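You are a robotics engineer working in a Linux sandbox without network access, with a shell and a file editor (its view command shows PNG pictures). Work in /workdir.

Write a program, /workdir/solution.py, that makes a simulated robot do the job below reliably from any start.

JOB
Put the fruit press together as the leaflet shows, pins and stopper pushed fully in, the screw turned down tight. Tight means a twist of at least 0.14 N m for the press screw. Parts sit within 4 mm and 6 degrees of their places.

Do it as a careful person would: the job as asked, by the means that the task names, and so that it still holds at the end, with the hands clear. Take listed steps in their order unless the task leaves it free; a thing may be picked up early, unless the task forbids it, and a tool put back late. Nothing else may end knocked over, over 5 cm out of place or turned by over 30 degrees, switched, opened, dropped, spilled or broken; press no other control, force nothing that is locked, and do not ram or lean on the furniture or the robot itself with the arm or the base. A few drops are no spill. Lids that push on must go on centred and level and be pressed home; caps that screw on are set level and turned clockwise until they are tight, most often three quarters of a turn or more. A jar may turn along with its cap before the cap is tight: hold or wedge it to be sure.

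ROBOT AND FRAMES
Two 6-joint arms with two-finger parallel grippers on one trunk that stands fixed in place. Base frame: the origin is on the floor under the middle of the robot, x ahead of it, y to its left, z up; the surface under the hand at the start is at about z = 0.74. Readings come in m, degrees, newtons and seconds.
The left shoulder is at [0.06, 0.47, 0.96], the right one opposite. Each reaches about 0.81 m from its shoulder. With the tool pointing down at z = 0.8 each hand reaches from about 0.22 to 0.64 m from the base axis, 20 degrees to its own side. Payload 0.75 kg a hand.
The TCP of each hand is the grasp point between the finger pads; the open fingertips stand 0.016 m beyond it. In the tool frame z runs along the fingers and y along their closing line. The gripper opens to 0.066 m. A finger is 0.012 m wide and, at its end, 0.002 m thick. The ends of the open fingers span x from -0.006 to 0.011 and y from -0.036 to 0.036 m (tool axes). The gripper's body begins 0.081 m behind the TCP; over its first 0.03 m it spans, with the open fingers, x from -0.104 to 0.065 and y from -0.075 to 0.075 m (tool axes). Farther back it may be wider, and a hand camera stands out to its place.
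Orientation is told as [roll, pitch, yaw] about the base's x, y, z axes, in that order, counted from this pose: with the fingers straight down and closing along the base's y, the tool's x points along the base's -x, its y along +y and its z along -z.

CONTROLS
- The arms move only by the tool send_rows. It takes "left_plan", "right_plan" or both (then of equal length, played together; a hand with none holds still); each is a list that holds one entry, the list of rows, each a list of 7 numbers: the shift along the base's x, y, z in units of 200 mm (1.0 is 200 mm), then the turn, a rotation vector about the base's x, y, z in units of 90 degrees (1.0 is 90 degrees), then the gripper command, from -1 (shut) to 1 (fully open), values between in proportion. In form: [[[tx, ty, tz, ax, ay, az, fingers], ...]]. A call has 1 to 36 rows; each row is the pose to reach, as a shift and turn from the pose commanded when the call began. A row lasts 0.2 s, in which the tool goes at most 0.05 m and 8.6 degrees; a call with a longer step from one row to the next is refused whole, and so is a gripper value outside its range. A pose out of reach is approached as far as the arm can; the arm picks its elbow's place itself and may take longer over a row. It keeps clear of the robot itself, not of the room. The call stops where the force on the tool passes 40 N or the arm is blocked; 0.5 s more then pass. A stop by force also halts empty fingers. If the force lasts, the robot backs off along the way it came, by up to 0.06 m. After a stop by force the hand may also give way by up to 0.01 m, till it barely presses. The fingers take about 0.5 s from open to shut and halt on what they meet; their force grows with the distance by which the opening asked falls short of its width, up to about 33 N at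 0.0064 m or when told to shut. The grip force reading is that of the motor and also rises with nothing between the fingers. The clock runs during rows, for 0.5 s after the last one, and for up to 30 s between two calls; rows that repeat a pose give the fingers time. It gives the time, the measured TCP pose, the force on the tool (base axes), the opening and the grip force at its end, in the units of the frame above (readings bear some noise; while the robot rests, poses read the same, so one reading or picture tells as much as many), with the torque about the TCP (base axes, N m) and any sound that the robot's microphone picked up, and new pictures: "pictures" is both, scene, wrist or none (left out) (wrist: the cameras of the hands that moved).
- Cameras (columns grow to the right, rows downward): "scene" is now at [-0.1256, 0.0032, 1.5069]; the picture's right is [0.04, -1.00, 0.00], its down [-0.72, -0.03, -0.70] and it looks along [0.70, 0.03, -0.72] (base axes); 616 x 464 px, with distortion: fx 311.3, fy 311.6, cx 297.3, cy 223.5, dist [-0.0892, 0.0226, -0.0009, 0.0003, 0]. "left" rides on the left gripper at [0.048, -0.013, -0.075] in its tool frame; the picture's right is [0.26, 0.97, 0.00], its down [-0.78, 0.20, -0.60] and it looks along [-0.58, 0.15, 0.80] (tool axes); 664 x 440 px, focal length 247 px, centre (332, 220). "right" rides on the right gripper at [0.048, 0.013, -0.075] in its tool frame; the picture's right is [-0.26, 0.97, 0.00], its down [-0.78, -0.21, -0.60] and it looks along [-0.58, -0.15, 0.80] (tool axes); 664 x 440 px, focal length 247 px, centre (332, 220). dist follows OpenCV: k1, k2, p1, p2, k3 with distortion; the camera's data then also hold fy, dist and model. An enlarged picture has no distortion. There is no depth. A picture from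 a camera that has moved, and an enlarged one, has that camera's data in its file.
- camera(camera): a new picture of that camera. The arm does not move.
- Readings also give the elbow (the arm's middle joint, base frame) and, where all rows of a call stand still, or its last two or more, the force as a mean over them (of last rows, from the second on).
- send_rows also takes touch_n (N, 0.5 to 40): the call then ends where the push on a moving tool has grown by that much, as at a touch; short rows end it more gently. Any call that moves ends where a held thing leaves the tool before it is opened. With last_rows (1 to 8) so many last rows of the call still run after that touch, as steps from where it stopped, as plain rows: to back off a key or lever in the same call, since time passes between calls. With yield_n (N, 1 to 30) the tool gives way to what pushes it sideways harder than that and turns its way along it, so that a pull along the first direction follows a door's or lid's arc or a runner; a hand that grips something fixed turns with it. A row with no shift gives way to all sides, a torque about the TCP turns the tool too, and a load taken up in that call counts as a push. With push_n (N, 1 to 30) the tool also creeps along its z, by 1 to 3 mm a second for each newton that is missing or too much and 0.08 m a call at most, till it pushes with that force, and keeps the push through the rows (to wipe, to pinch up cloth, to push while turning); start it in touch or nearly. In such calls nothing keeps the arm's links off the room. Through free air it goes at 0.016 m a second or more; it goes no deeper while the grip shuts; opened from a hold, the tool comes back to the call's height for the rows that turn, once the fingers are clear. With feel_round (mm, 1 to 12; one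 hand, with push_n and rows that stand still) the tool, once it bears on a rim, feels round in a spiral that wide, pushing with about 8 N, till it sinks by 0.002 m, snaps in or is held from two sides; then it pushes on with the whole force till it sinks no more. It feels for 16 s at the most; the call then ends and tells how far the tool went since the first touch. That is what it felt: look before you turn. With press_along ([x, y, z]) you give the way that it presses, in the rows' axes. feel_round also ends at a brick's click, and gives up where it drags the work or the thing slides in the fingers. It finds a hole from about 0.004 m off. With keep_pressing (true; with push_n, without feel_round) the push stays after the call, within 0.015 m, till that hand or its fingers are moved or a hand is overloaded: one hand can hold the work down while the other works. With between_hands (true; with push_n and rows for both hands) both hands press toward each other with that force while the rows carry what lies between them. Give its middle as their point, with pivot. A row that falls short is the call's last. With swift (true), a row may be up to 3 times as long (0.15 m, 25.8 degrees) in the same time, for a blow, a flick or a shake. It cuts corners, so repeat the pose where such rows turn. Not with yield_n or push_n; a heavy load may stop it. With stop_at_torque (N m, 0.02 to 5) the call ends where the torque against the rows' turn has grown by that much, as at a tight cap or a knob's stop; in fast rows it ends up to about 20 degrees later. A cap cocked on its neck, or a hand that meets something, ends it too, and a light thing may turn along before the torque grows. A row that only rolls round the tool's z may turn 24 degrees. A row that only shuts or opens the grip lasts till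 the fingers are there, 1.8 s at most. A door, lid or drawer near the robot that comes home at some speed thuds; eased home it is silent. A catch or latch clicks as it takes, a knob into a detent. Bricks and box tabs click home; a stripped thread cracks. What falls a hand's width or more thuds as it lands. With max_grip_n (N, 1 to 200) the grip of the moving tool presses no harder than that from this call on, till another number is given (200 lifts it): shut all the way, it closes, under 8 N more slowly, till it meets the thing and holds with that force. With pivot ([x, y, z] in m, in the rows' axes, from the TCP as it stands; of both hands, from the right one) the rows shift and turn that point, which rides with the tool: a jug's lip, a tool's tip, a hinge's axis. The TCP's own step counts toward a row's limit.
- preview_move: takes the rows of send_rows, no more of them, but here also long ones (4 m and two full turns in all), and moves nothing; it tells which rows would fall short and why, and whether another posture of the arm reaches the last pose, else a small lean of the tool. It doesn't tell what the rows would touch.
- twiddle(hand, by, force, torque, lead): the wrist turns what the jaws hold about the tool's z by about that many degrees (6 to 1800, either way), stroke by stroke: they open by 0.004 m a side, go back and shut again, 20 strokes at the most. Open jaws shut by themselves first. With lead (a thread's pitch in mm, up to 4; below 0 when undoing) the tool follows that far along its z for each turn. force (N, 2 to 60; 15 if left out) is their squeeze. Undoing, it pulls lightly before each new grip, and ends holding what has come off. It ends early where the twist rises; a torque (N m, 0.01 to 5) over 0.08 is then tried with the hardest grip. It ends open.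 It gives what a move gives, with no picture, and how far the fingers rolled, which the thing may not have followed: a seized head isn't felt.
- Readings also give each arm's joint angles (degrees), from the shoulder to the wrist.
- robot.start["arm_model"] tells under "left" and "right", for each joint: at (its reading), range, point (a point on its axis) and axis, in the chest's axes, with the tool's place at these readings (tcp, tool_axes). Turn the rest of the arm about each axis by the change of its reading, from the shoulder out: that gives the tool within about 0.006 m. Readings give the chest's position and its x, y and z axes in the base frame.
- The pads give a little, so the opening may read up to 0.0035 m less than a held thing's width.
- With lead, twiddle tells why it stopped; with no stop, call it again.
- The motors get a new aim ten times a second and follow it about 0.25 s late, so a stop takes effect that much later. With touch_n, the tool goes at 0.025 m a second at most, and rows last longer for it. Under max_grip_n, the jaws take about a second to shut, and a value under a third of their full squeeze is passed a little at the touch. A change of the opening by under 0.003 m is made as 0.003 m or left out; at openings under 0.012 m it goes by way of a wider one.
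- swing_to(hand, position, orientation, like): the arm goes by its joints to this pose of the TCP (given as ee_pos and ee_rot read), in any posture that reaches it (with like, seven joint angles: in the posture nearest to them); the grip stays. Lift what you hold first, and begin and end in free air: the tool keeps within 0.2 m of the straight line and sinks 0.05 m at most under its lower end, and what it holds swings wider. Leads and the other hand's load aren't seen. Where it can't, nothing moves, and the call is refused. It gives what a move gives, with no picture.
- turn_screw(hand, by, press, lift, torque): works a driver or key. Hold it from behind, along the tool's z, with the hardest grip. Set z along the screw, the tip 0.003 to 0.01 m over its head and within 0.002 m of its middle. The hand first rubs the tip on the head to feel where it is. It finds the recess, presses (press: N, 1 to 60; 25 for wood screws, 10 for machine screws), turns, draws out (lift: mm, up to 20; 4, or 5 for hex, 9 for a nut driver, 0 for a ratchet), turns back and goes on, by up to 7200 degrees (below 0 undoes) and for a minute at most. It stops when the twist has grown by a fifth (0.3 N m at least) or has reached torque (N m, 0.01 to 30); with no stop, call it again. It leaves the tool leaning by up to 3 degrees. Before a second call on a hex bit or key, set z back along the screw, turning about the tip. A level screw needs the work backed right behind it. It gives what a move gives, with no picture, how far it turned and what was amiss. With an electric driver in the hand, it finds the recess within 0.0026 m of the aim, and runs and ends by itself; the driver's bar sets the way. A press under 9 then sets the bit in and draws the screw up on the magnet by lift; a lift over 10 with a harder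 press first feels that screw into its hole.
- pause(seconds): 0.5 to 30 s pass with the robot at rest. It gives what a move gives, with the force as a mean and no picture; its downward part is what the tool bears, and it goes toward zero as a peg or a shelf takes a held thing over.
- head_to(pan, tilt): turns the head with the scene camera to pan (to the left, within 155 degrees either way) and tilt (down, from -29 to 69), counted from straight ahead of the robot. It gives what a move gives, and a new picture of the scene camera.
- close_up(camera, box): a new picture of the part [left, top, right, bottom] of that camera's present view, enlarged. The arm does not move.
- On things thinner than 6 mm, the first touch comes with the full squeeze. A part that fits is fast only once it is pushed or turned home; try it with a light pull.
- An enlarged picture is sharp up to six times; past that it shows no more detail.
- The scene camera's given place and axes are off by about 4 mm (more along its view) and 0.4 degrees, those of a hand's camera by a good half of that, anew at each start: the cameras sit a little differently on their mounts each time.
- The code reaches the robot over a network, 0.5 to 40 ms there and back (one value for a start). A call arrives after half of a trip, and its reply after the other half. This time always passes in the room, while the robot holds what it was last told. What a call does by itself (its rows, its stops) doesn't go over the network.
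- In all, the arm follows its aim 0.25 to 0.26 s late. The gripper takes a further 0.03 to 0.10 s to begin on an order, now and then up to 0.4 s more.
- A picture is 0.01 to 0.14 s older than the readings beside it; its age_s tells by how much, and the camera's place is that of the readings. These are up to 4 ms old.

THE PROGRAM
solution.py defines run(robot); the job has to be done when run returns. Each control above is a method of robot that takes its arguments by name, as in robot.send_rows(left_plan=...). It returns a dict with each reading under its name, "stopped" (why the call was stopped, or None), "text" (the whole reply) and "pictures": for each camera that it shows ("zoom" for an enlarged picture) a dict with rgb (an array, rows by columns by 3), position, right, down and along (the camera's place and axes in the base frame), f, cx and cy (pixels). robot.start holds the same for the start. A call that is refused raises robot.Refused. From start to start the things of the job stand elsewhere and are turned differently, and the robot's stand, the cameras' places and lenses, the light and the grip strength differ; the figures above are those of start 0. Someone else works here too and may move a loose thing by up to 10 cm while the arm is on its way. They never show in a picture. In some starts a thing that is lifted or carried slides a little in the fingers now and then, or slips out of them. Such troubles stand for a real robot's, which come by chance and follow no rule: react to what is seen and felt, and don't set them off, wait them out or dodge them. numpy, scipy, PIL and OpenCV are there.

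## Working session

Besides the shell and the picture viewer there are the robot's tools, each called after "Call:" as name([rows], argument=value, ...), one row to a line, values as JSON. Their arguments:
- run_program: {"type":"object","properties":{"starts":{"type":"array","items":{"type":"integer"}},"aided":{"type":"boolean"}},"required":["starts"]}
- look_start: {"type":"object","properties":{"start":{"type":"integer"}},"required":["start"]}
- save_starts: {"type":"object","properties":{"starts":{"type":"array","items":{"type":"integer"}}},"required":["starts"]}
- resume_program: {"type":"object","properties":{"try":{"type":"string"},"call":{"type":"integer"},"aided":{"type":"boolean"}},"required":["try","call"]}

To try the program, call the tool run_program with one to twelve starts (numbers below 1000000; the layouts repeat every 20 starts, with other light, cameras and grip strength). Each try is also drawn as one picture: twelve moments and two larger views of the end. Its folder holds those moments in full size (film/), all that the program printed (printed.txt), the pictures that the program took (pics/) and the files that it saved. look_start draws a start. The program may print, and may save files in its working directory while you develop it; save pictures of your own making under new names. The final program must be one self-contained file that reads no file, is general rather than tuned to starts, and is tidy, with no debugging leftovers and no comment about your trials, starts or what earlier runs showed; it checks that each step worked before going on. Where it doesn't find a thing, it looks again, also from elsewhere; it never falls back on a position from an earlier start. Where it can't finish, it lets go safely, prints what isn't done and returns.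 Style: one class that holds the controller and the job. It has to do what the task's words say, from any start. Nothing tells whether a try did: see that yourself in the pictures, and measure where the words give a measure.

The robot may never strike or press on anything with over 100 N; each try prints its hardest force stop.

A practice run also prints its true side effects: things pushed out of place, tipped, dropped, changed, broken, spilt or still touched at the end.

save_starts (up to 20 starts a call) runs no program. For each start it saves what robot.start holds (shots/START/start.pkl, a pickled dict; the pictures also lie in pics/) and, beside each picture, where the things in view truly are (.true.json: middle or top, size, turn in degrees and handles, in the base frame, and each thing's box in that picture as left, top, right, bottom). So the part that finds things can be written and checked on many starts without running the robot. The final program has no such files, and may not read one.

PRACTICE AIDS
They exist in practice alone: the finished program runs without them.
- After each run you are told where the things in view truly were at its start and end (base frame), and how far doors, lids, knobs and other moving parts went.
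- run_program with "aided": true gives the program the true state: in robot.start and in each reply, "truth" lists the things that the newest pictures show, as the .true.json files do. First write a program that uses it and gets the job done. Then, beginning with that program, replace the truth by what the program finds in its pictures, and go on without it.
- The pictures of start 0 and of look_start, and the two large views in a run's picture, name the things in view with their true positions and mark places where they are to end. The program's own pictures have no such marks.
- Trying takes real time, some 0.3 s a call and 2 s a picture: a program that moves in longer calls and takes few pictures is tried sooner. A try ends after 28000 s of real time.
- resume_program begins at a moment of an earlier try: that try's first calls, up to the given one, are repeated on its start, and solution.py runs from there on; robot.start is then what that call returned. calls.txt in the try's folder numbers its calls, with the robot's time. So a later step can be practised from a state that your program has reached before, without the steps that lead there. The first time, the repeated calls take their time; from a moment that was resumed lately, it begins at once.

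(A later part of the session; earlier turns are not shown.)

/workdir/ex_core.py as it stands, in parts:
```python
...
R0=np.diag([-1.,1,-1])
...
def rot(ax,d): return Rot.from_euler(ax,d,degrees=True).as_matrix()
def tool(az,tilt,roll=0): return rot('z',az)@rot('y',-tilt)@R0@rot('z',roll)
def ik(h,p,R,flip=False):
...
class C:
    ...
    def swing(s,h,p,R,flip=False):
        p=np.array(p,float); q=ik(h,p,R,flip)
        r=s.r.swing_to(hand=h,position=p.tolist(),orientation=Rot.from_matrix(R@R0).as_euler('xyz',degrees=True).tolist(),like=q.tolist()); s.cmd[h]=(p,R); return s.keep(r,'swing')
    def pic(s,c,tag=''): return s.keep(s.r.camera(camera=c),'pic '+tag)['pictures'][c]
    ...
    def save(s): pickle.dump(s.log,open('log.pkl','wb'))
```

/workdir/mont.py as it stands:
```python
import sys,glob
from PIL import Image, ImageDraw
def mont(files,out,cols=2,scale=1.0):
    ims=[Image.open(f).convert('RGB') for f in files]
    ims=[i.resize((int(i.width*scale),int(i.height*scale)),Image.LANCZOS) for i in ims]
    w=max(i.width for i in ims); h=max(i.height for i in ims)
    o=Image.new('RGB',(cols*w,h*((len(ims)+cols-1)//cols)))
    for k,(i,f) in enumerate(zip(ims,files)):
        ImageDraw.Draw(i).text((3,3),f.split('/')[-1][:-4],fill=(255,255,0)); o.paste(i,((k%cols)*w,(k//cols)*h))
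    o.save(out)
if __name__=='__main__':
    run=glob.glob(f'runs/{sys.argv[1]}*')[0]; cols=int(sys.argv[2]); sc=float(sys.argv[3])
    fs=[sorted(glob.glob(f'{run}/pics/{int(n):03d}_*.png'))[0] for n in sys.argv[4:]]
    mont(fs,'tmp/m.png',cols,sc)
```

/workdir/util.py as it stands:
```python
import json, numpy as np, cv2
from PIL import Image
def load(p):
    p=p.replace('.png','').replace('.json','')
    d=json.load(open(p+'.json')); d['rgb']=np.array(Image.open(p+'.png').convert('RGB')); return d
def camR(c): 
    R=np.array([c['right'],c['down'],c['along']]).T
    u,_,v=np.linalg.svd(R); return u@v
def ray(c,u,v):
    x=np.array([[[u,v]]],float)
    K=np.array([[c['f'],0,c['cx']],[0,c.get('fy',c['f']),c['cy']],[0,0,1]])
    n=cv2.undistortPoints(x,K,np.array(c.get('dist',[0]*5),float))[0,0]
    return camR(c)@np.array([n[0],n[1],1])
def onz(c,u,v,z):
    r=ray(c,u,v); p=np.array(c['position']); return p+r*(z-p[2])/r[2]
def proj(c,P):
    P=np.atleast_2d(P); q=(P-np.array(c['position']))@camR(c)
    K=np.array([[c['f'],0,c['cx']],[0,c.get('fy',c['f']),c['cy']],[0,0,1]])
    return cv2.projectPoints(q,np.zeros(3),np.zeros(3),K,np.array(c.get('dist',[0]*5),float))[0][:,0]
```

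View /workdir/tmp/m1.png

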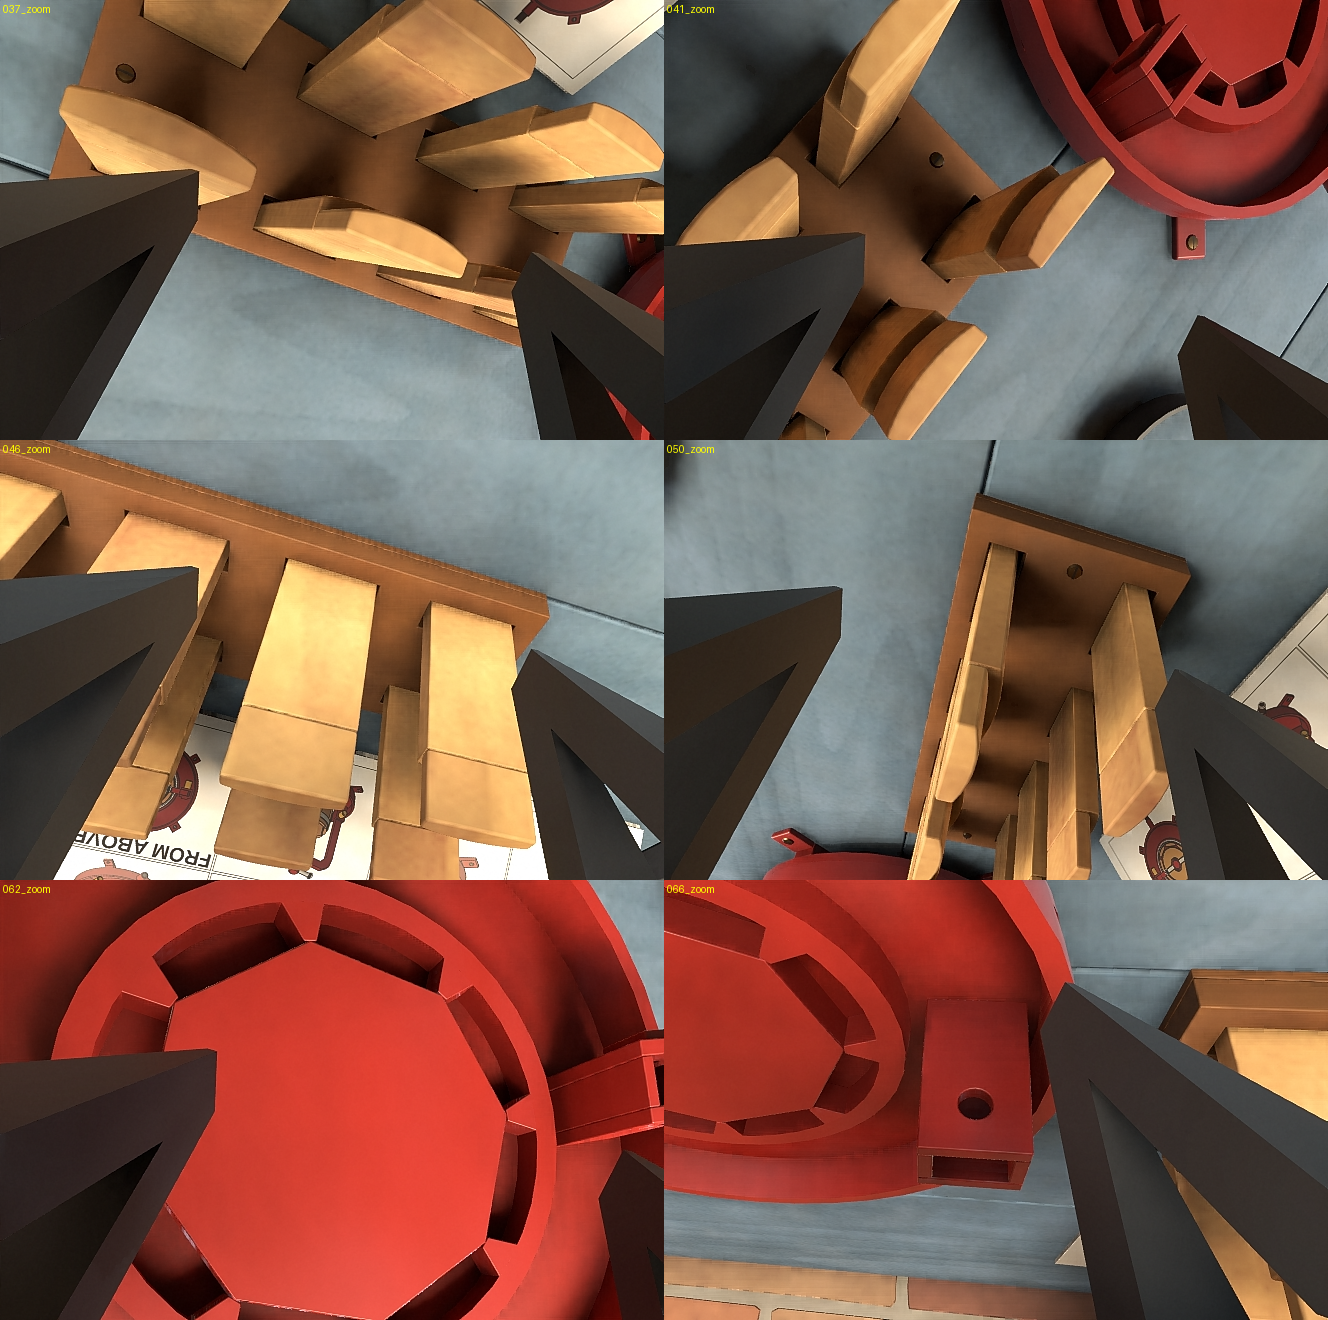

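```bash
cd /workdir
cat > geo.py <<'EOF'
"""offline geometry fitting"""
import numpy as np, cv2, glob
from scipy.spatial.transform import Rotation as Rot
from scipy.optimize import least_squares
from scipy.ndimage import map_coordinates
from util import *
np.set_printoptions(precision=4,suppress=True,linewidth=200)
def T(p=(0,0,0),rz=0,ry=0,rx=0):
    M=np.eye(4); M[:3,:3]=Rot.from_euler('xyz',[rx,ry,rz],degrees=True).as_matrix(); M[:3,3]=p; return M
def circ(r,n=48,a0=0,a1=360):
    a=np.radians(np.linspace(a0,a1,n,endpoint=(a1-a0)<360)); return np.c_[r*np.cos(a),r*np.sin(a)]
def rect(x0,x1,y0,y1): return np.array([[x0,y0],[x1,y0],[x1,y1],[x0,y1]],float)
class M:
    def __init__(s): s.P=[];s.D=[];s.sol=[];s.cyl=[];s.name=[]
    def line(s,a,b,n=6,F=np.eye(4),name=''):
        a=F[:3,:3]@np.array(a,float)+F[:3,3]; b=F[:3,:3]@np.array(b,float)+F[:3,3]
        for t in (np.arange(n)+.5)/n: s.P.append(a+(b-a)*(.06+.88*t)); s.D.append((b-a)/np.linalg.norm(b-a)); s.name.append(name)
    def loop(s,poly,z,n=6,F=np.eye(4),closed=True,name=''):
        for i in range(len(poly)-(0 if closed else 1)): s.line([*poly[i],z],[*poly[(i+1)%len(poly)],z],n,F,name)
    def ring(s,r,z,n=48,F=np.eye(4),name='',a0=0,a1=360):
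        for x,y in circ(1,n,a0,a1): s.P.append(F[:3,:3]@[r*x,r*y,z]+F[:3,3]); s.D.append(F[:3,:3]@[-y,x,0]); s.name.append(name)
    def solid(s,poly,z0,z1,F=np.eye(4)):
        e=np.roll(poly,-1,0)-poly; n=np.c_[e[:,1],-e[:,0]]; n/=np.linalg.norm(n,axis=1)[:,None]
        N=np.r_[np.c_[n,0*n[:,0]],[[0,0,1],[0,0,-1]]]; d=np.r_[(n*poly).sum(1),z1,-z0]
        N=N@F[:3,:3].T; s.sol.append((N,d+N@F[:3,3]))
    def box(s,poly,z0,z1,n=6,F=np.eye(4),name='',bottom=True):
        s.solid(poly,z0,z1,F); s.loop(poly,z1,n,F,name=name)
        if bottom: s.loop(poly,z0,n,F,name=name)
        for p in poly: s.line([*p,z0],[*p,z1],n,F,name)
    def cylinder(s,r,z0,z1,F=np.eye(4),n=6,solid=True,name=''):
        if solid: s.solid(circ(r,24),z0,z1,F)
        s.cyl.append((r,z0,z1,F,n,name))
    def pts(s,eye):
        P=list(s.P);D=list(s.D);nm=list(s.name)
        for r,z0,z1,F,n,name in s.cyl:
            e=F[:3,:3].T@(eye-F[:3,3]); a=np.arctan2(e[1],e[0]); b=np.arccos(min(1,r/np.hypot(e[0],e[1])))
            for sg in(1,-1):
                for t in (np.arange(n)+.5)/n: P.append(F[:3,:3]@[r*np.cos(a+sg*b),r*np.sin(a+sg*b),z0+(z1-z0)*(.06+.88*t)]+F[:3,3]); D.append(F[:3,2]); nm.append(name)
        return np.array(P),np.array(D),np.array(nm)
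    def visible(s,P,eye,eps=.0004):
        v=np.ones(len(P),bool); d=eye-P
        for N,c in s.sol:
            num=c-eps-P@N.T; den=d@N.T
            with np.errstate(all='ignore'):
                t=num/den
            t0=np.where(den<0,t,-np.inf).max(1); t1=np.where(den>0,t,np.inf).min(1)
            v&=~((t1>np.maximum(t0,0))&(t0<1))
        return v
def campose(c,x):
    R=camR(c); p=np.array(c['position'])
    return R@Rot.from_rotvec(x[3:]).as_matrix(), p+x[:3]
def pr(c,x,P):
    R,p=campose(c,x); q=(P-p)@R; z=np.maximum(q[:,2],1e-3); return np.c_[c['cx']+c['f']*q[:,0]/z,c['cy']+c['f']*q[:,1]/z]
def search(img,uv,n,rad):
    s=np.arange(-rad-1,rad+1.01,.5); t=np.c_[-n[:,1],n[:,0]]
    pro=0
    for k in(-1.5,0,1.5):
        X=(uv[:,None]+s[None,:,None]*n[:,None]+k*t[:,None]).astype(np.float32)
        pro=pro+cv2.remap(img,X[...,0],X[...,1],cv2.INTER_LINEAR,borderMode=cv2.BORDER_REPLICATE)/3
    g=np.linalg.norm(pro[:,2:]-pro[:,:-2],axis=2); s=s[1:-1]
    pk=(g[:,1:-1]>=g[:,:-2])&(g[:,1:-1]>g[:,2:])&(g[:,1:-1]>2.5)
    sc=np.where(pk,np.sqrt(g[:,1:-1])*np.exp(-.5*(s[1:-1]/(rad*.6))**2),0); j=sc.argmax(1)+1; i=np.arange(len(uv))
    a,b,c=g[i,j-1],g[i,j],g[i,j+1]
    off=s[j]+.25*(a-c)/np.minimum(a-2*b+c,-1e-6)
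    return off,sc.max(1)>0,b
def fingermask(c):
    im=cv2.GaussianBlur(c['rgb'],(0,0),1).astype(int); m=((im.max(2)-im.min(2)<22)&(im.max(2)<110)).astype(np.uint8)
    m=cv2.morphologyEx(m,cv2.MORPH_OPEN,np.ones((13,13))); return cv2.dilate(m,np.ones((9,9)))
def fit(build,par,free,views,X,rads=(8,5,3,2,2),campri=(.02,.1),fixcam=(),parpri=.02,verbose=True):
    """views: list of (picture, camera key)"""
    keys=[k for k in dict.fromkeys(k for _,k in views) if k not in fixcam]
    for _,k in views: X.setdefault(k,np.zeros(6))
    for rad in rads:
        m=build(par); obs=[]
        for c,k in views:
            if 'img' not in c: c['img']=cv2.GaussianBlur(c['rgb'].astype(np.float32),(0,0),.7); c['mask']=fingermask(c)
            eye=campose(c,X[k])[1]; P,D,nm=m.pts(eye); uv=pr(c,X[k],P); t=pr(c,X[k],P+1e-4*D)-uv; t/=np.linalg.norm(t,axis=1)[:,None]+1e-12; n=np.c_[t[:,1],-t[:,0]]
            h,w=c['rgb'].shape[:2]; ok=(uv[:,0]>3)&(uv[:,0]<w-4)&(uv[:,1]>3)&(uv[:,1]<h-4)&m.visible(P,eye)
            ii=np.clip(uv.astype(int),0,[w-1,h-1]); ok&=c['mask'][ii[:,1],ii[:,0]]==0
            off,f,g=search(c['img'],np.clip(uv,-10,1000),n,rad); ok&=f
            obs.append((ok,(uv+off[:,None]*n)[ok],n[ok],np.minimum(g[ok]/15,1)**.5))
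        p0=dict(par)
        def res(v,split=False):
            q=dict(par); q.update(zip(free,v)); mm=build(q) if free else m; out=[]
            x=dict(X); x.update({k:v[len(free)+6*i:len(free)+6*i+6] for i,k in enumerate(keys)})
            for (c,k),(ok,tg,n,w) in zip(views,obs):
                P=mm.pts(campose(c,x[k])[1])[0][ok]; out.append(((pr(c,x[k],P)-tg)*n).sum(1)*w)
            if split: return out
            out+=[x[k]/np.repeat(campri,3)*.3 for k in keys]+[np.array([(q[f]-p0[f])/parpri for f in free])]
            return np.concatenate(out)
        v=np.concatenate([[par[f] for f in free]]+[X[k] for k in keys])
        for it in range(3):
            r=res(v); J=np.array([(res(v+1e-6*np.eye(len(v))[i])-r)/1e-6 for i in range(len(v))]).T if it==0 else J
            sc=max(.4,rad/5); w=1/(1+(r/sc)**2); w[len(r)-len(v):]=1
            H=J.T@(J*w[:,None]); v=v-np.linalg.solve(H+1e-6*np.eye(len(v)),J.T@(w*r))
        par.update(zip(free,v)); X.update({k:v[len(free)+6*i:len(free)+6*i+6] for i,k in enumerate(keys)})
    if verbose:
        for (c,k),r in zip(views,res(v,True)): print(k,len(r),'med %.2f'%np.median(abs(r)),(1000*X[k][:3]).round(1),np.degrees(X[k][3:]).round(2))
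        print({f:round(par[f]*1000,2) for f in free})
def draw(build,par,views,X,out='tmp/m.png',cols=2,sc=1):
    m=build(par); ims=[]
    for c,k in views:
        x=X.get(k,np.zeros(6)); eye=campose(c,x)[1]; P,D,nm=m.pts(eye); uv=pr(c,x,P)[m.visible(P,eye)]
        im=cv2.resize(c['rgb'],None,fx=sc,fy=sc,interpolation=cv2.INTER_CUBIC)
        for u in uv:
            if abs(u).max()<3000: cv2.circle(im,tuple((((u+.5)*sc-.5)*16).astype(int)),14,(0,255,0),-1,cv2.LINE_AA,4)
        ims.append(im)
    w=max(i.shape[1] for i in ims);h=max(i.shape[0] for i in ims); o=np.zeros((h*((len(ims)+cols-1)//cols),w*cols,3),np.uint8)
    for j,i in enumerate(ims): o[(j//cols)*h:(j//cols)*h+i.shape[0],(j%cols)*w:(j%cols)*w+i.shape[1]]=i
    Image.fromarray(o).save(out)
def L(run,n): return load(sorted(glob.glob(f'/workdir/runs/{run:03d}*/pics/{n:03d}_*.png'))[0])
def coarse(build,par,c,X,k,span=30):
    """search image shift and spin"""
    m=build(par); x=X.get(k,np.zeros(6)).copy(); im=cv2.GaussianBlur(c['rgb'].astype(np.float32),(0,0),1.2)
    gx=cv2.Sobel(im,-1,1,0)/8; gy=cv2.Sobel(im,-1,0,1)/8; mk=fingermask(c)==0
    G=[cv2.GaussianBlur(np.minimum(np.linalg.norm(gx*np.cos(a)+gy*np.sin(a),axis=2),8)*mk,(0,0),1.5) for a in np.arange(8)*np.pi/8]
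    G=np.array(G); G-=G.mean(0)*.8; h,w=mk.shape; G=np.pad(G,((0,0),(span,span),(span,span))); best=(-1e9,)
    for sp in np.radians(np.arange(-5,5.1,1)):
      for dz in(-.008,0,.008):
        y=x.copy(); y[5]+=sp; y[:3]+=dz*np.array(c['along']); eye=campose(c,y)[1]; P,D,_=m.pts(eye); uv=pr(c,y,P); t=pr(c,y,P+1e-4*D)-uv
        ok=m.visible(P,eye)&(uv[:,0]>0)&(uv[:,0]<w-1)&(uv[:,1]>0)&(uv[:,1]<h-1); b=np.round((np.arctan2(t[:,1],t[:,0])+np.pi/2)/(np.pi/8)).astype(int)%8
        S=sum(G[bb,v:v+2*span+1,u:u+2*span+1] for (u,v),bb in zip(uv[ok].round().astype(int),b[ok]))
        j=np.unravel_index(S.argmax(),S.shape)
        if S[j]>best[0]: y[4]-=(j[1]-span)/c['f']*.9; y[3]+=(j[0]-span)/c['f']*.9; best=(S[j],y)
    X[k]=best[1]
EOF
cat > g_base.py <<'EOF'
from geo import *
import pickle
def base(p,m=None):
    m=m or M(); F=T([p['x'],p['y'],.74],np.degrees(p['yaw']))
    m.ring(p['Ro'],p['zr'],64,F); m.ring(p['Ri'],p['zr'],64,F); m.ring(p['Rp'],p['zp'],48,F)
    m.solid(circ(p['Rp'],32),0,p['zp'],F)
    for k in range(32):
        a=np.radians([k*11.25,k*11.25+11.25]); c,s=np.cos(a),np.sin(a)
        m.solid(np.array([[p['Ri']*c[0],p['Ri']*s[0]],[p['Ro']*c[0],p['Ro']*s[0]],[p['Ro']*c[1],p['Ro']*s[1]],[p['Ri']*c[1],p['Ri']*s[1]]]),0.005,p['zr'],F)
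    for k in range(8):
        G=F@T(rz=22.5+45*k); a,w,R=p['a'],p['w'],p['Rs']; xo=np.sqrt(R*R-w*w); ang=np.degrees(np.arcsin(w/R))*.85
        m.line([a,-w,p['zp']],[a,w,p['zp']],8,G); m.ring(R,p['zp'],8,G,a0=-ang,a1=ang)
        for s in(1,-1): m.line([a+.002,s*w,p['zp']],[xo,s*w,p['zp']],3,G)
    for s in(1,-1):
        G=F@T([0,s*p['ys'],0]); o=rect(-p['hx'],p['hx'],-p['hy'],p['hy'])
        m.solid(o,0,p['zs'],G); m.loop(o,p['zs'],6,G); m.loop(rect(-p['ix'],p['ix'],-p['iy'],p['iy']),p['zs'],5,G)
        for q in o: m.line([*q,.03],[*q,p['zs']],6,G)
        m.ring(p['rh'],p['hx'],12,G@T([0,0,p['zh']],ry=-90))
    G=F@T([0,0,p['zo']],ry=-90); m.cylinder(p['ro'],p['Ro']+.003,p['xo'],G); m.ring(p['ro'],p['xo'],16,G); m.ring(p['ri'],p['xo'],16,G)
    for k in range(4):
        G=F@T(rz=45+90*k); o=np.array([[p['Ro']+.003,-p['fw']],[p['fr'],-p['fw']],[p['fr'],p['fw']],[p['Ro']+.003,p['fw']]]); m.loop(o,p['fz'],4,G,closed=False)
    return m
if __name__=='__main__':
    par=dict(x=.595,y=.05,yaw=0,Ro=.128,Ri=.123,zr=.04,Rp=.077,zp=.028,a=.053,w=.021,Rs=.069,ys=.1,hx=.014,hy=.015,ix=.01,iy=.011,zs=.072,rh=.005,zh=.052,zo=.02,ro=.011,ri=.008,xo=.155,fw=.011,fr=.155,fz=.006)
    views=[(L(3,3),'s')]+[(L(3,n),f'a{n}') for n in(13,16,18,21,26,34,39)]+[(L(4,n),f'b{n}') for n in(61,65,70)]
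    X={}
    for c,k in views: coarse(base,par,c,X,k)
    fit(base,par,[],views,X,rads=(8,6))
    draw(base,par,[views[i] for i in(0,1,2,3,8,9)],X)
    pickle.dump((par,X),open('tmp/base0.pkl','wb'))
EOF
time python3 g_base.py
```

```text
s 536 med 1.44 [ 3.6  0.4 10.6] [-0.31  0.28 -0.52]
a13 384 med 0.62 [12.3  3.5 -4.8] [ 0.43  0.41 -1.91]
a16 475 med 1.00 [10.6  5.  -5.7] [ 0.2   1.29 -2.02]
a18 319 med 1.18 [ -0.8   3.1 -14.8] [ 3.    0.77 -1.69]
a21 336 med 0.82 [ 6.2  2.7 -1.4] [ 1.34 -0.27 -1.46]
a26 279 med 0.81 [3.5 2.3 3.4] [ 1.25 -0.14 -2.02]
a34 333 med 1.72 [2.1 2.1 4.1] [-0.48  5.09  2.57]
a39 407 med 1.06 [ 7.3 -0.4 -5. ] [-2.46  3.3   4.8 ]
b61 368 med 1.51 [8.5 0.4 0.3] [ 0.91 -0.62 -1.68]
b65 310 med 1.22 [ 9.3  3.2 -3.9] [ 0.98  1.43 -1.91]
b70 431 med 1.02 [ 7.2  3.4 -9.7] [ 0.13  0.61 -1.73]
{}
real	0m11.442s
user	0m10.629s
sys	0m0.591s
```

View /workdir/tmp/m.png

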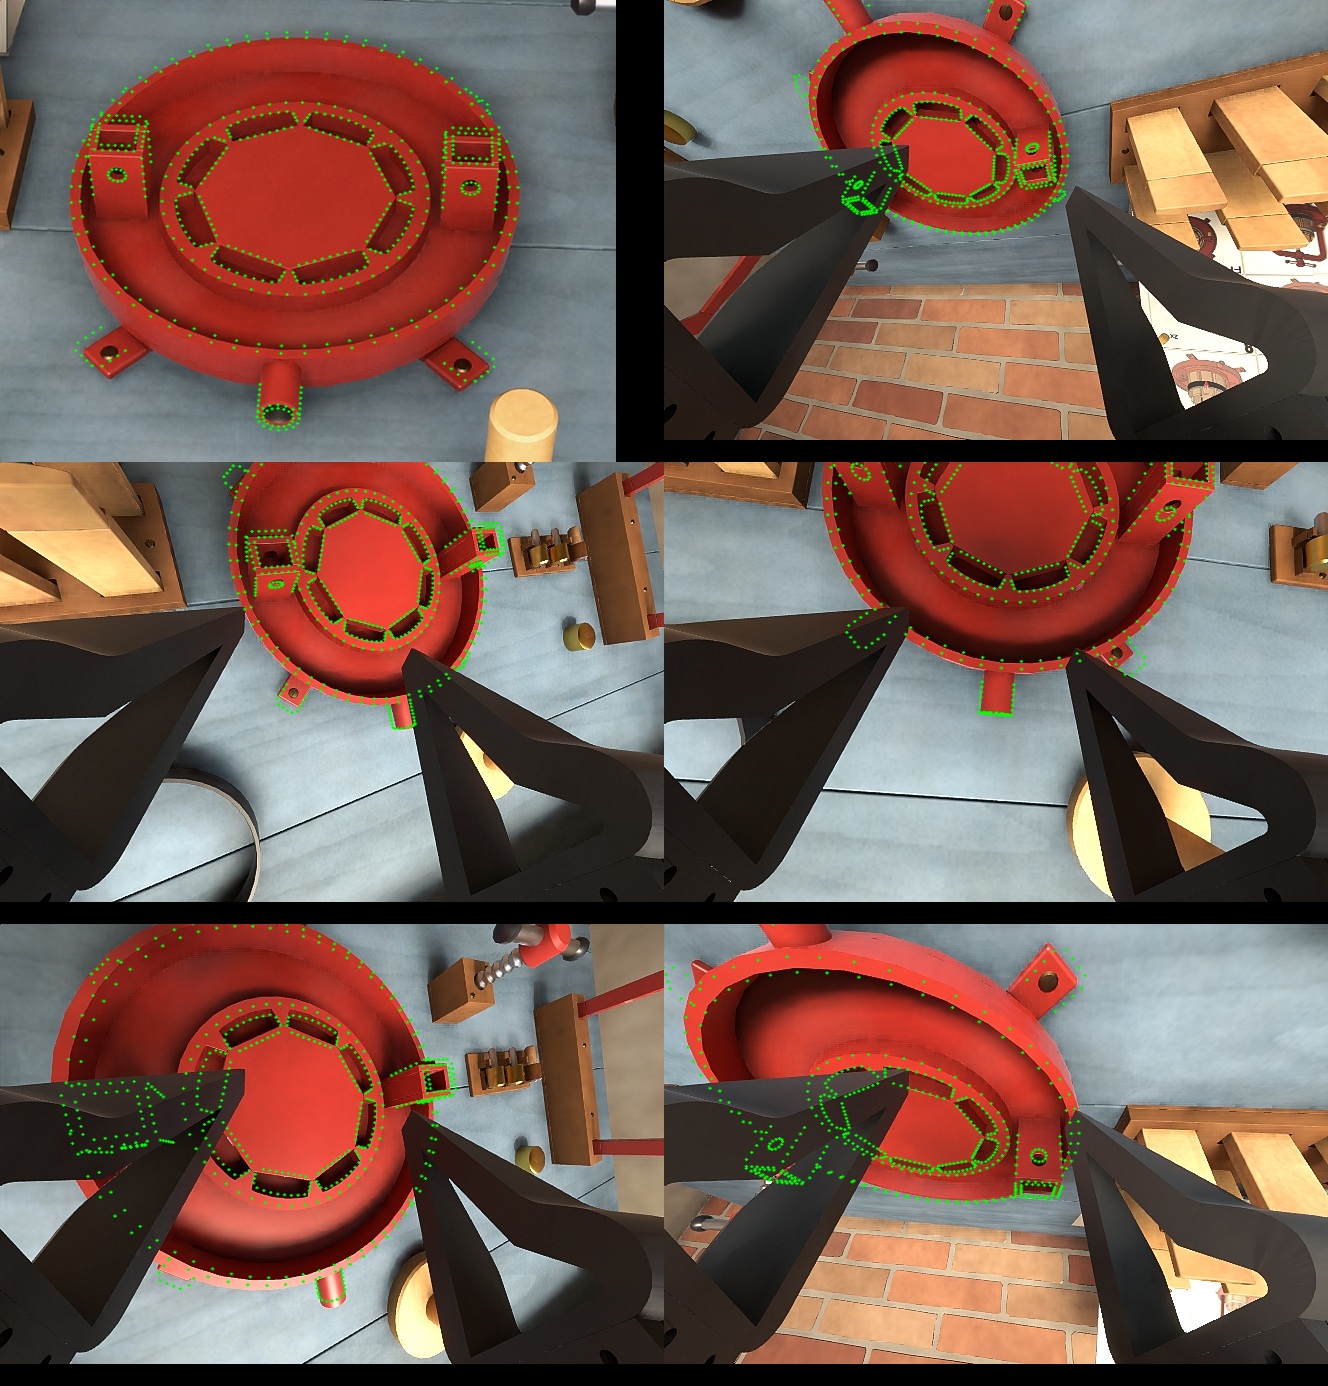

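```bash
cd /workdir; cat > g2.py <<'EOF'
from g_base import *
par,X=pickle.load(open('tmp/base0.pkl','rb'))
views=[(L(3,3),'s')]+[(L(3,n),f'a{n}') for n in(13,16,18,21,26,34,39)]+[(L(4,n),f'b{n}') for n in(61,65,70)]+[(L(4,n+1),f'b{n}') for n in(61,65,70)]
par.update(Ro=.129,Ri=.124,zr=.036,zs=.070,hx=.013,hy=.014,fr=.15,Rs=.070,a=.0535)
free=[k for k in par if k not in('x','y','yaw','Rp','zp')]
fit(base,par,free,views,X,rads=(10,8,6,5,4,3,2,2))
draw(base,par,[views[i] for i in(0,3,8,11,12,13)],X)
pickle.dump((par,X),open('tmp/base1.pkl','wb'))
EOF
time python3 g2.py
```

```text
s 537 med 0.14 [10.  -1.2 -8.2] [ 0.18  0.17 -0.35]
a13 381 med 0.12 [12.1  2.8 -9.8] [-0.11  0.41 -2.32]
a16 466 med 0.11 [12.6  4.5 -9.9] [ 0.06  1.68 -1.99]
a18 314 med 0.13 [ 12.8   4.7 -13.4] [-1.15  0.96 -1.73]
a21 335 med 0.11 [12.1  3.8 -8. ] [ 1.12  1.54 -1.49]
a26 285 med 0.13 [11.6  3.4 -8.4] [ 0.86  1.78 -1.26]
a34 241 med 0.47 [-1.   8.9 -9.2] [-0.21  4.3   3.59]
a39 407 med 0.11 [ 28.4 -16.1 -18.5] [-3.62 -3.1   4.2 ]
b61 373 med 0.20 [13.8  4.3 -9.7] [ 0.04  1.78 -1.87]
b65 317 med 0.26 [ 12.6   3.5 -10. ] [ 0.47  0.73 -2.34]
b70 425 med 0.12 [ 12.3   2.8 -10.1] [ 0.63  0.57 -2.22]
b61 199 med 0.30 [13.8  4.3 -9.7] [ 0.04  1.78 -1.87]
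b65 206 med 0.26 [ 12.6   3.5 -10. ] [ 0.47  0.73 -2.34]
b70 121 med 0.30 [ 12.3   2.8 -10.1] [ 0.63  0.57 -2.22]
{'Ro': np.float64(126.91), 'Ri': np.float64(120.82), 'zr': np.float64(36.07), 'a': np.float64(53.29), 'w': np.float64(20.19), 'Rs': np.float64(68.64), 'ys': np.float64(98.17), 'hx': np.float64(12.55), 'hy': np.float64(14.95), 'ix': np.float64(7.65), 'iy': np.float64(10.82), 'zs': np.float64(65.95), 'rh': np.float64(4.59), 'zh': np.float64(52.32), 'zo': np.float64(24.13), 'ro': np.float64(10.42), 'ri': np.float64(7.62), 'xo': np.float64(153.26), 'fw': np.float64(10.82), 'fr': np.float64(144.7), 'fz': np.float64(-1.61)}
real	0m18.787s
user	0m19.811s
sys	0m0.174s
```

View /workdir/tmp/m.png

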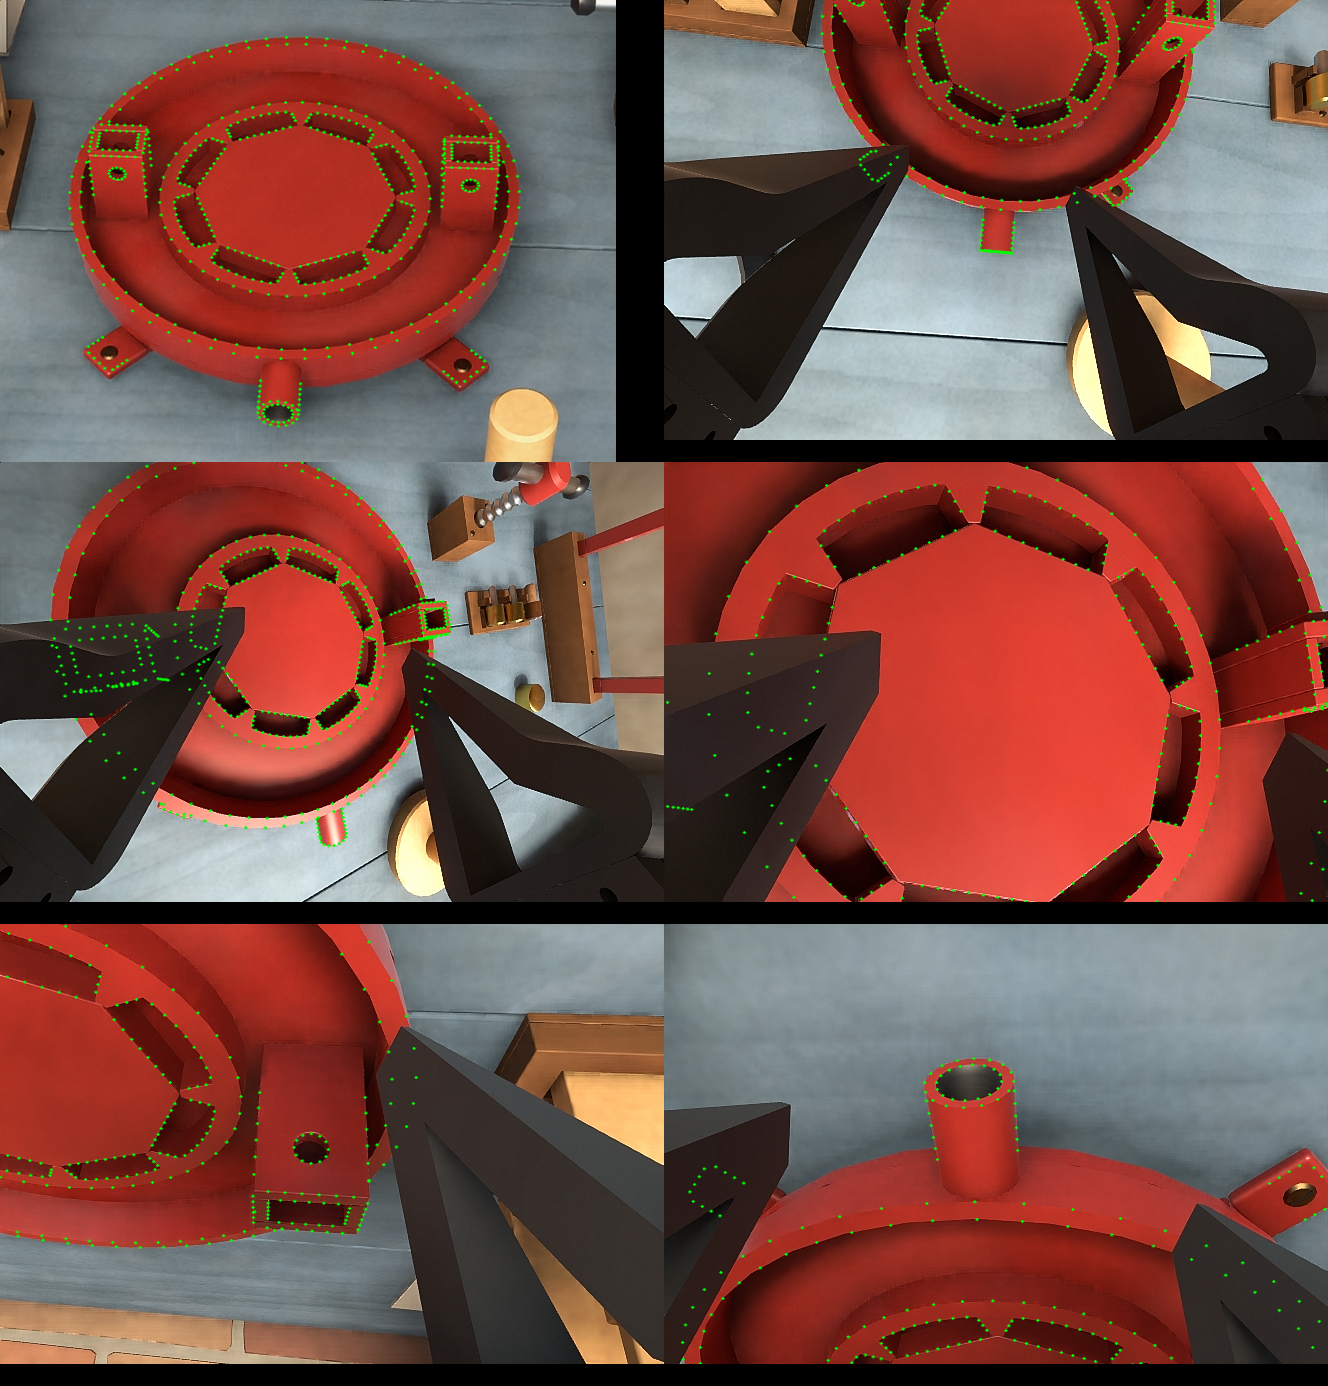

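```bash
cd /workdir; cat > an1.py <<'EOF'
from ex_core import *
import sys
L=pickle.load(open('runs/004_start0/log.pkl','rb'))
i0=[i for i,l in enumerate(L) if l[0]=='steps'][0]
np.set_printoptions(precision=2,suppress=True,linewidth=200,floatmode='fixed')
idx=[0,1,3,4,5,6]
for tag,r,c in L[i0-2:i0]+L[i0+1:]:
    p=np.array(r['left_ee_pos']); R=rot('xyz',r['left_ee_rot'])@R0
    qm=ik('left',p,R); qc=ik('left',*c['left'])
    print(tag[:2],r['time_s'],(c['left'][0]*1000).round(0).astype(int),(p*1000),qc[idx[:3]],(qm-qc)[idx],np.round(r['left_ft_force']).astype(int))
EOF
python3 an1.py | awk 'NR<=62 || NR>80'| sed 's/  */ /g'
```

```text
sw 87.5 [550 100 950] [547.20 103.80 940.80] [36.28 29.36 77.91] [-0.13 0.21 0.90 -0.04 0.23 0.48] [-8 7 2]
mo 88.6 [552 97 957] [551.00 100.10 949.30] [36.41 29.64 75.97] [-0.22 0.28 0.72 0.28 -0.04 -0.11] [-10 8 -2]
mo 89.3 [556 97 957] [553.30 98.40 948.60] [36.13 30.29 74.87] [ 0.02 0.23 0.93 0.19 -0.24 -0.28] [-11 6 -1]
mo 90.0 [560 97 957] [557.10 98.10 947.90] [35.86 30.95 73.75] [ 0.09 0.32 0.87 -0.02 -0.15 -0.03] [-11 7 -2]
mo 90.7 [564 97 957] [560.80 98.00 948.20] [35.59 31.61 72.60] [ 0.08 0.24 0.95 0.16 -0.17 -0.18] [-12 8 -1]
mo 91.4 [568 97 957] [565.40 97.90 948.70] [35.33 32.29 71.44] [ 0.06 0.28 0.83 0.12 -0.17 -0.20] [-12 8 -1]
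mo 92.1 [572 97 957] [568.70 97.70 948.50] [35.07 32.98 70.24] [ 0.13 0.24 0.87 0.02 -0.06 -0.12] [-11 8 -2]
mo 92.9 [576 97 957] [572.60 97.90 948.70] [34.81 33.69 69.02] [ 0.11 0.18 0.94 0.03 -0.07 -0.14] [-12 7 0]
mo 93.6 [580 97 957] [575.90 97.30 948.20] [34.55 34.40 67.77] [ 0.21 0.14 1.10 -0.06 -0.20 -0.00] [-12 8 -2]
mo 94.3 [584 97 957] [580.80 98.00 948.10] [34.30 35.13 66.49] [ 0.11 0.20 1.01 -0.07 -0.17 0.01] [-12 7 -2]
mo 95.0 [580 97 957] [579.80 98.60 945.40] [34.55 34.40 67.77] [-0.12 0.96 0.07 0.08 0.33 -0.20] [ 4 -2 3]
mo 95.7 [576 97 957] [576.50 98.80 939.20] [34.81 33.69 69.02] [-0.22 1.69 -0.24 0.31 0.55 -0.48] [ 8 -5 2]
mo 96.5 [572 97 957] [572.30 98.80 932.30] [35.07 32.98 70.24] [-0.21 2.35 -0.29 0.30 0.59 -0.50] [12 -7 -1]
mo 97.2 [568 97 957] [567.20 98.40 924.60] [35.33 32.29 71.44] [-0.09 3.01 -0.21 0.14 0.58 -0.22] [13 -9 -1]
mo 97.9 [564 97 957] [562.50 98.70 925.10] [35.59 31.61 72.60] [-0.10 2.78 0.17 0.33 0.30 -0.40] [13 -9 0]
mo 98.6 [560 97 957] [558.80 99.00 925.80] [35.86 30.95 73.75] [-0.16 2.76 0.10 0.39 0.40 -0.49] [14 -9 -2]
mo 99.3 [556 97 957] [555.50 99.50 925.50] [36.13 30.29 74.87] [-0.22 2.85 0.02 0.32 0.42 -0.47] [13 -8 -2]
mo 100.0 [552 97 957] [552.10 99.10 926.10] [36.41 29.64 75.97] [-0.21 2.93 -0.16 0.29 0.42 -0.46] [13 -9 -1]
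mo 100.8 [548 97 957] [547.70 98.60 926.80] [36.69 29.00 77.05] [-0.15 2.88 -0.19 0.24 0.49 -0.35] [12 -9 -1]
mo 101.5 [544 97 957] [544.40 98.80 926.80] [36.97 28.38 78.10] [-0.22 2.97 -0.32 0.34 0.53 -0.48] [12 -9 -2]
mo 102.2 [540 97 957] [539.50 98.90 927.00] [37.26 27.76 79.14] [-0.17 2.82 -0.06 0.33 0.42 -0.43] [12 -8 -2]
mo 102.9 [536 97 957] [535.40 98.90 927.80] [37.55 27.14 80.16] [-0.17 2.76 -0.08 0.35 0.51 -0.44] [11 -8 -1]
mo 103.6 [532 97 957] [531.60 99.10 928.30] [37.85 26.54 81.17] [-0.19 2.70 -0.02 0.36 0.41 -0.49] [12 -8 -1]
mo 104.3 [528 97 957] [527.60 99.10 928.20] [38.15 25.94 82.15] [-0.20 2.72 0.01 0.40 0.37 -0.52] [13 -8 -2]
mo 105.0 [532 97 957] [527.90 98.80 929.20] [37.85 26.54 81.17] [ 0.12 2.09 0.87 -0.01 0.02 0.05] [-2 0 -3]
mo 105.8 [536 97 957] [532.30 97.60 936.40] [37.55 27.14 80.16] [ 0.20 1.46 0.83 -0.08 -0.17 0.13] [-5 4 -2]
mo 106.5 [540 97 957] [536.60 97.20 942.80] [37.26 27.76 79.14] [ 0.19 0.88 0.79 -0.00 -0.19 -0.01] [-8 5 -2]
mo 107.2 [544 97 957] [540.50 97.90 948.10] [36.97 28.38 78.10] [ 0.13 0.27 0.93 0.08 -0.15 -0.14] [-9 7 -1]
mo 107.9 [548 97 957] [544.70 97.40 947.90] [36.69 29.00 77.05] [ 0.16 0.37 0.80 0.03 -0.13 -0.08] [-10 7 -2]
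mo 108.6 [552 97 957] [549.20 97.70 948.80] [36.41 29.64 75.97] [ 0.13 0.31 0.76 -0.11 -0.12 0.06] [-11 7 0]
mo 109.4 [552 101 957] [550.70 100.10 948.90] [36.03 29.17 76.76] [ 0.14 0.72 0.06 0.01 0.14 -0.02] [ 1 -1 2]
mo 110.1 [552 105 957] [550.00 104.10 943.40] [35.65 28.71 77.54] [ 0.19 1.20 0.06 -0.06 0.30 0.06] [ 6 -4 2]
mo 110.8 [552 109 957] [550.00 108.50 938.50] [35.26 28.26 78.30] [ 0.13 1.68 0.02 0.09 0.41 -0.17] [ 6 -6 1]
mo 111.5 [552 113 957] [550.00 112.70 934.10] [34.87 27.81 79.05] [ 0.15 2.11 0.00 -0.11 0.41 0.08] [ 9 -6 0]
mo 112.2 [552 117 957] [550.00 117.70 929.10] [34.48 27.37 79.79] [ 0.02 2.54 0.09 0.17 0.41 -0.25] [11 -8 -1]
mo 112.9 [552 121 957] [550.10 121.50 927.50] [34.08 26.94 80.50] [ 0.07 2.73 0.05 -0.04 0.37 -0.04] [13 -8 -2]
mo 113.7 [552 125 957] [549.90 124.90 927.30] [33.68 26.51 81.21] [ 0.14 2.78 0.02 -0.15 0.33 0.11] [12 -9 -2]
mo 114.4 [552 129 957] [549.40 128.80 927.80] [33.28 26.10 81.90] [ 0.15 2.68 0.13 -0.02 0.31 -0.01] [12 -9 -1]
mo 115.1 [552 125 957] [549.10 128.50 928.00] [33.68 26.51 81.21] [-0.18 2.23 0.84 0.32 0.09 -0.48] [ 1 0 -4]
mo 115.8 [552 121 957] [550.70 124.00 934.30] [34.08 26.94 80.50] [-0.22 1.77 0.68 0.38 -0.13 -0.56] [-4 3 -3]
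mo 116.5 [552 117 957] [550.70 120.30 938.30] [34.48 27.37 79.79] [-0.24 1.34 0.71 0.32 -0.05 -0.48] [-5 4 -4]
mo 117.2 [552 113 957] [550.90 116.60 942.40] [34.87 27.81 79.05] [-0.29 0.90 0.81 0.46 -0.13 -0.64] [-7 5 -2]
mo 118.0 [552 109 957] [551.20 112.60 947.20] [35.26 28.26 78.30] [-0.32 0.47 0.75 0.54 -0.07 -0.71] [-10 8 -1]
mo 118.7 [552 105 957] [550.40 108.30 948.50] [35.65 28.71 77.54] [-0.25 0.26 0.89 0.53 -0.09 -0.75] [-10 7 -1]
mo 119.5 [552 101 957] [550.90 104.90 948.00] [36.03 29.17 76.76] [-0.31 0.29 0.93 0.50 -0.18 -0.70] [-10 8 -1]
mo 120.2 [552 97 957] [550.60 100.30 949.30] [36.41 29.64 75.97] [-0.22 0.18 0.89 0.35 -0.13 -0.51] [-10 7 -1]
mo 120.9 [552 93 957] [550.40 96.00 948.70] [36.79 30.12 75.16] [-0.18 0.21 0.95 0.31 -0.23 -0.45] [-10 8 -2]
mo 121.6 [552 89 957] [550.00 91.90 947.90] [37.16 30.61 74.33] [-0.14 0.20 1.13 0.29 -0.40 -0.40] [-10 8 -1]
mo 122.4 [552 85 957] [550.70 87.80 948.20] [37.53 31.10 73.48] [-0.21 0.34 0.79 0.51 -0.10 -0.67] [-9 9 -1]
mo 123.1 [552 81 957] [550.80 84.40 947.80] [37.89 31.61 72.62] [-0.25 0.29 0.94 0.45 -0.21 -0.57] [-10 8 -1]
mo 123.8 [552 77 957] [550.90 80.10 947.60] [38.25 32.12 71.74] [-0.19 0.36 0.85 0.23 -0.16 -0.34] [-10 9 -2]
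mo 124.5 [552 73 957] [550.70 76.00 948.30] [38.61 32.64 70.84] [-0.18 0.25 0.93 0.28 -0.22 -0.47] [-10 9 0]
mo 125.2 [552 77 957] [550.10 76.50 946.50] [38.25 32.12 71.74] [ 0.16 0.86 0.08 -0.07 0.34 0.01] [ 2 -4 2]
mo 126.0 [552 81 957] [550.30 80.60 941.00] [37.89 31.61 72.62] [ 0.17 1.38 0.09 -0.21 0.24 0.21] [ 4 -6 3]
mo 126.7 [552 85 957] [550.90 85.00 937.30] [37.53 31.10 73.48] [ 0.05 1.87 -0.20 0.08 0.56 -0.08] [ 8 -6 1]
mo 127.4 [552 89 957] [549.80 89.70 930.00] [37.16 30.61 74.33] [ 0.05 2.30 0.28 0.16 0.20 -0.29] [10 -8 0]
mo 128.1 [552 93 957] [550.20 93.60 926.40] [36.79 30.12 75.16] [ 0.06 2.79 -0.01 -0.03 0.43 -0.04] [ 12 -10 -2]
mo 128.8 [552 97 957] [550.20 97.50 926.50] [36.41 29.64 75.97] [ 0.08 2.80 -0.03 -0.08 0.43 0.00] [ 11 -10 -1]
mo 129.5 [552 97 961] [549.70 97.90 927.40] [36.41 29.42 75.55] [ 0.06 2.87 0.43 0.03 0.00 -0.10] [ 4 -4 -6]
mo 130.2 [552 97 965] [549.30 98.20 929.60] [36.41 29.21 75.11] [ 0.02 2.92 0.62 0.28 -0.04 -0.38] [ 1 -1 -5]
mo 131.0 [552 97 969] [549.60 97.80 933.80] [36.41 29.01 74.66] [ 0.03 2.96 0.52 0.25 0.02 -0.34] [ 2 0 -5]
mo 131.7 [552 97 973] [549.60 98.10 937.70] [36.41 28.82 74.20] [-0.02 2.88 0.66 0.41 -0.04 -0.58] [ 1 -1 -6]
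mo 145.4 [552 97 937] [550.50 98.50 929.50] [36.41 30.86 77.89] [-0.07 0.38 0.58 0.33 -0.14 -0.41] [-3 4 0]
mo 146.1 [552 97 941] [549.50 99.30 928.30] [36.41 30.60 77.53] [-0.11 0.67 0.89 0.52 -0.21 -0.65] [-4 4 -1]
mo 146.8 [552 97 945] [549.20 99.30 929.80] [36.41 30.35 77.16] [-0.07 0.90 0.85 0.37 -0.07 -0.49] [-8 5 -2]
mo 147.6 [552 97 949] [548.80 99.50 930.60] [36.41 30.10 76.77] [-0.08 1.13 0.97 0.47 -0.10 -0.60] [-6 5 -2]
mo 148.3 [552 97 953] [548.70 99.60 931.30] [36.41 29.87 76.38] [-0.05 1.38 1.08 0.32 -0.23 -0.49] [-5 3 -3]
mo 149.0 [552 97 957] [549.30 99.30 934.20] [36.41 29.64 75.97] [-0.08 1.59 0.90 0.38 -0.16 -0.54] [-4 4 -4]
pa 151.5 [552 97 957] [549.30 99.00 934.90] [36.41 29.64 75.97] [-0.05 1.58 0.78 0.34 -0.03 -0.47] [ 2 -2 -1]
pa 154.0 [552 97 957] [549.30 98.90 935.40] [36.41 29.64 75.97] [-0.03 1.52 0.82 0.27 -0.11 -0.43] [ 2 -1 -2]
pa 156.5 [552 97 957] [549.70 99.00 936.10] [36.41 29.64 75.97] [-0.04 1.52 0.67 0.16 0.03 -0.26] [ 1 -3 -2]
pa 159.1 [552 97 957] [549.70 98.90 936.50] [36.41 29.64 75.97] [-0.03 1.51 0.61 0.14 0.10 -0.24] [ 2 -1 -1]
```

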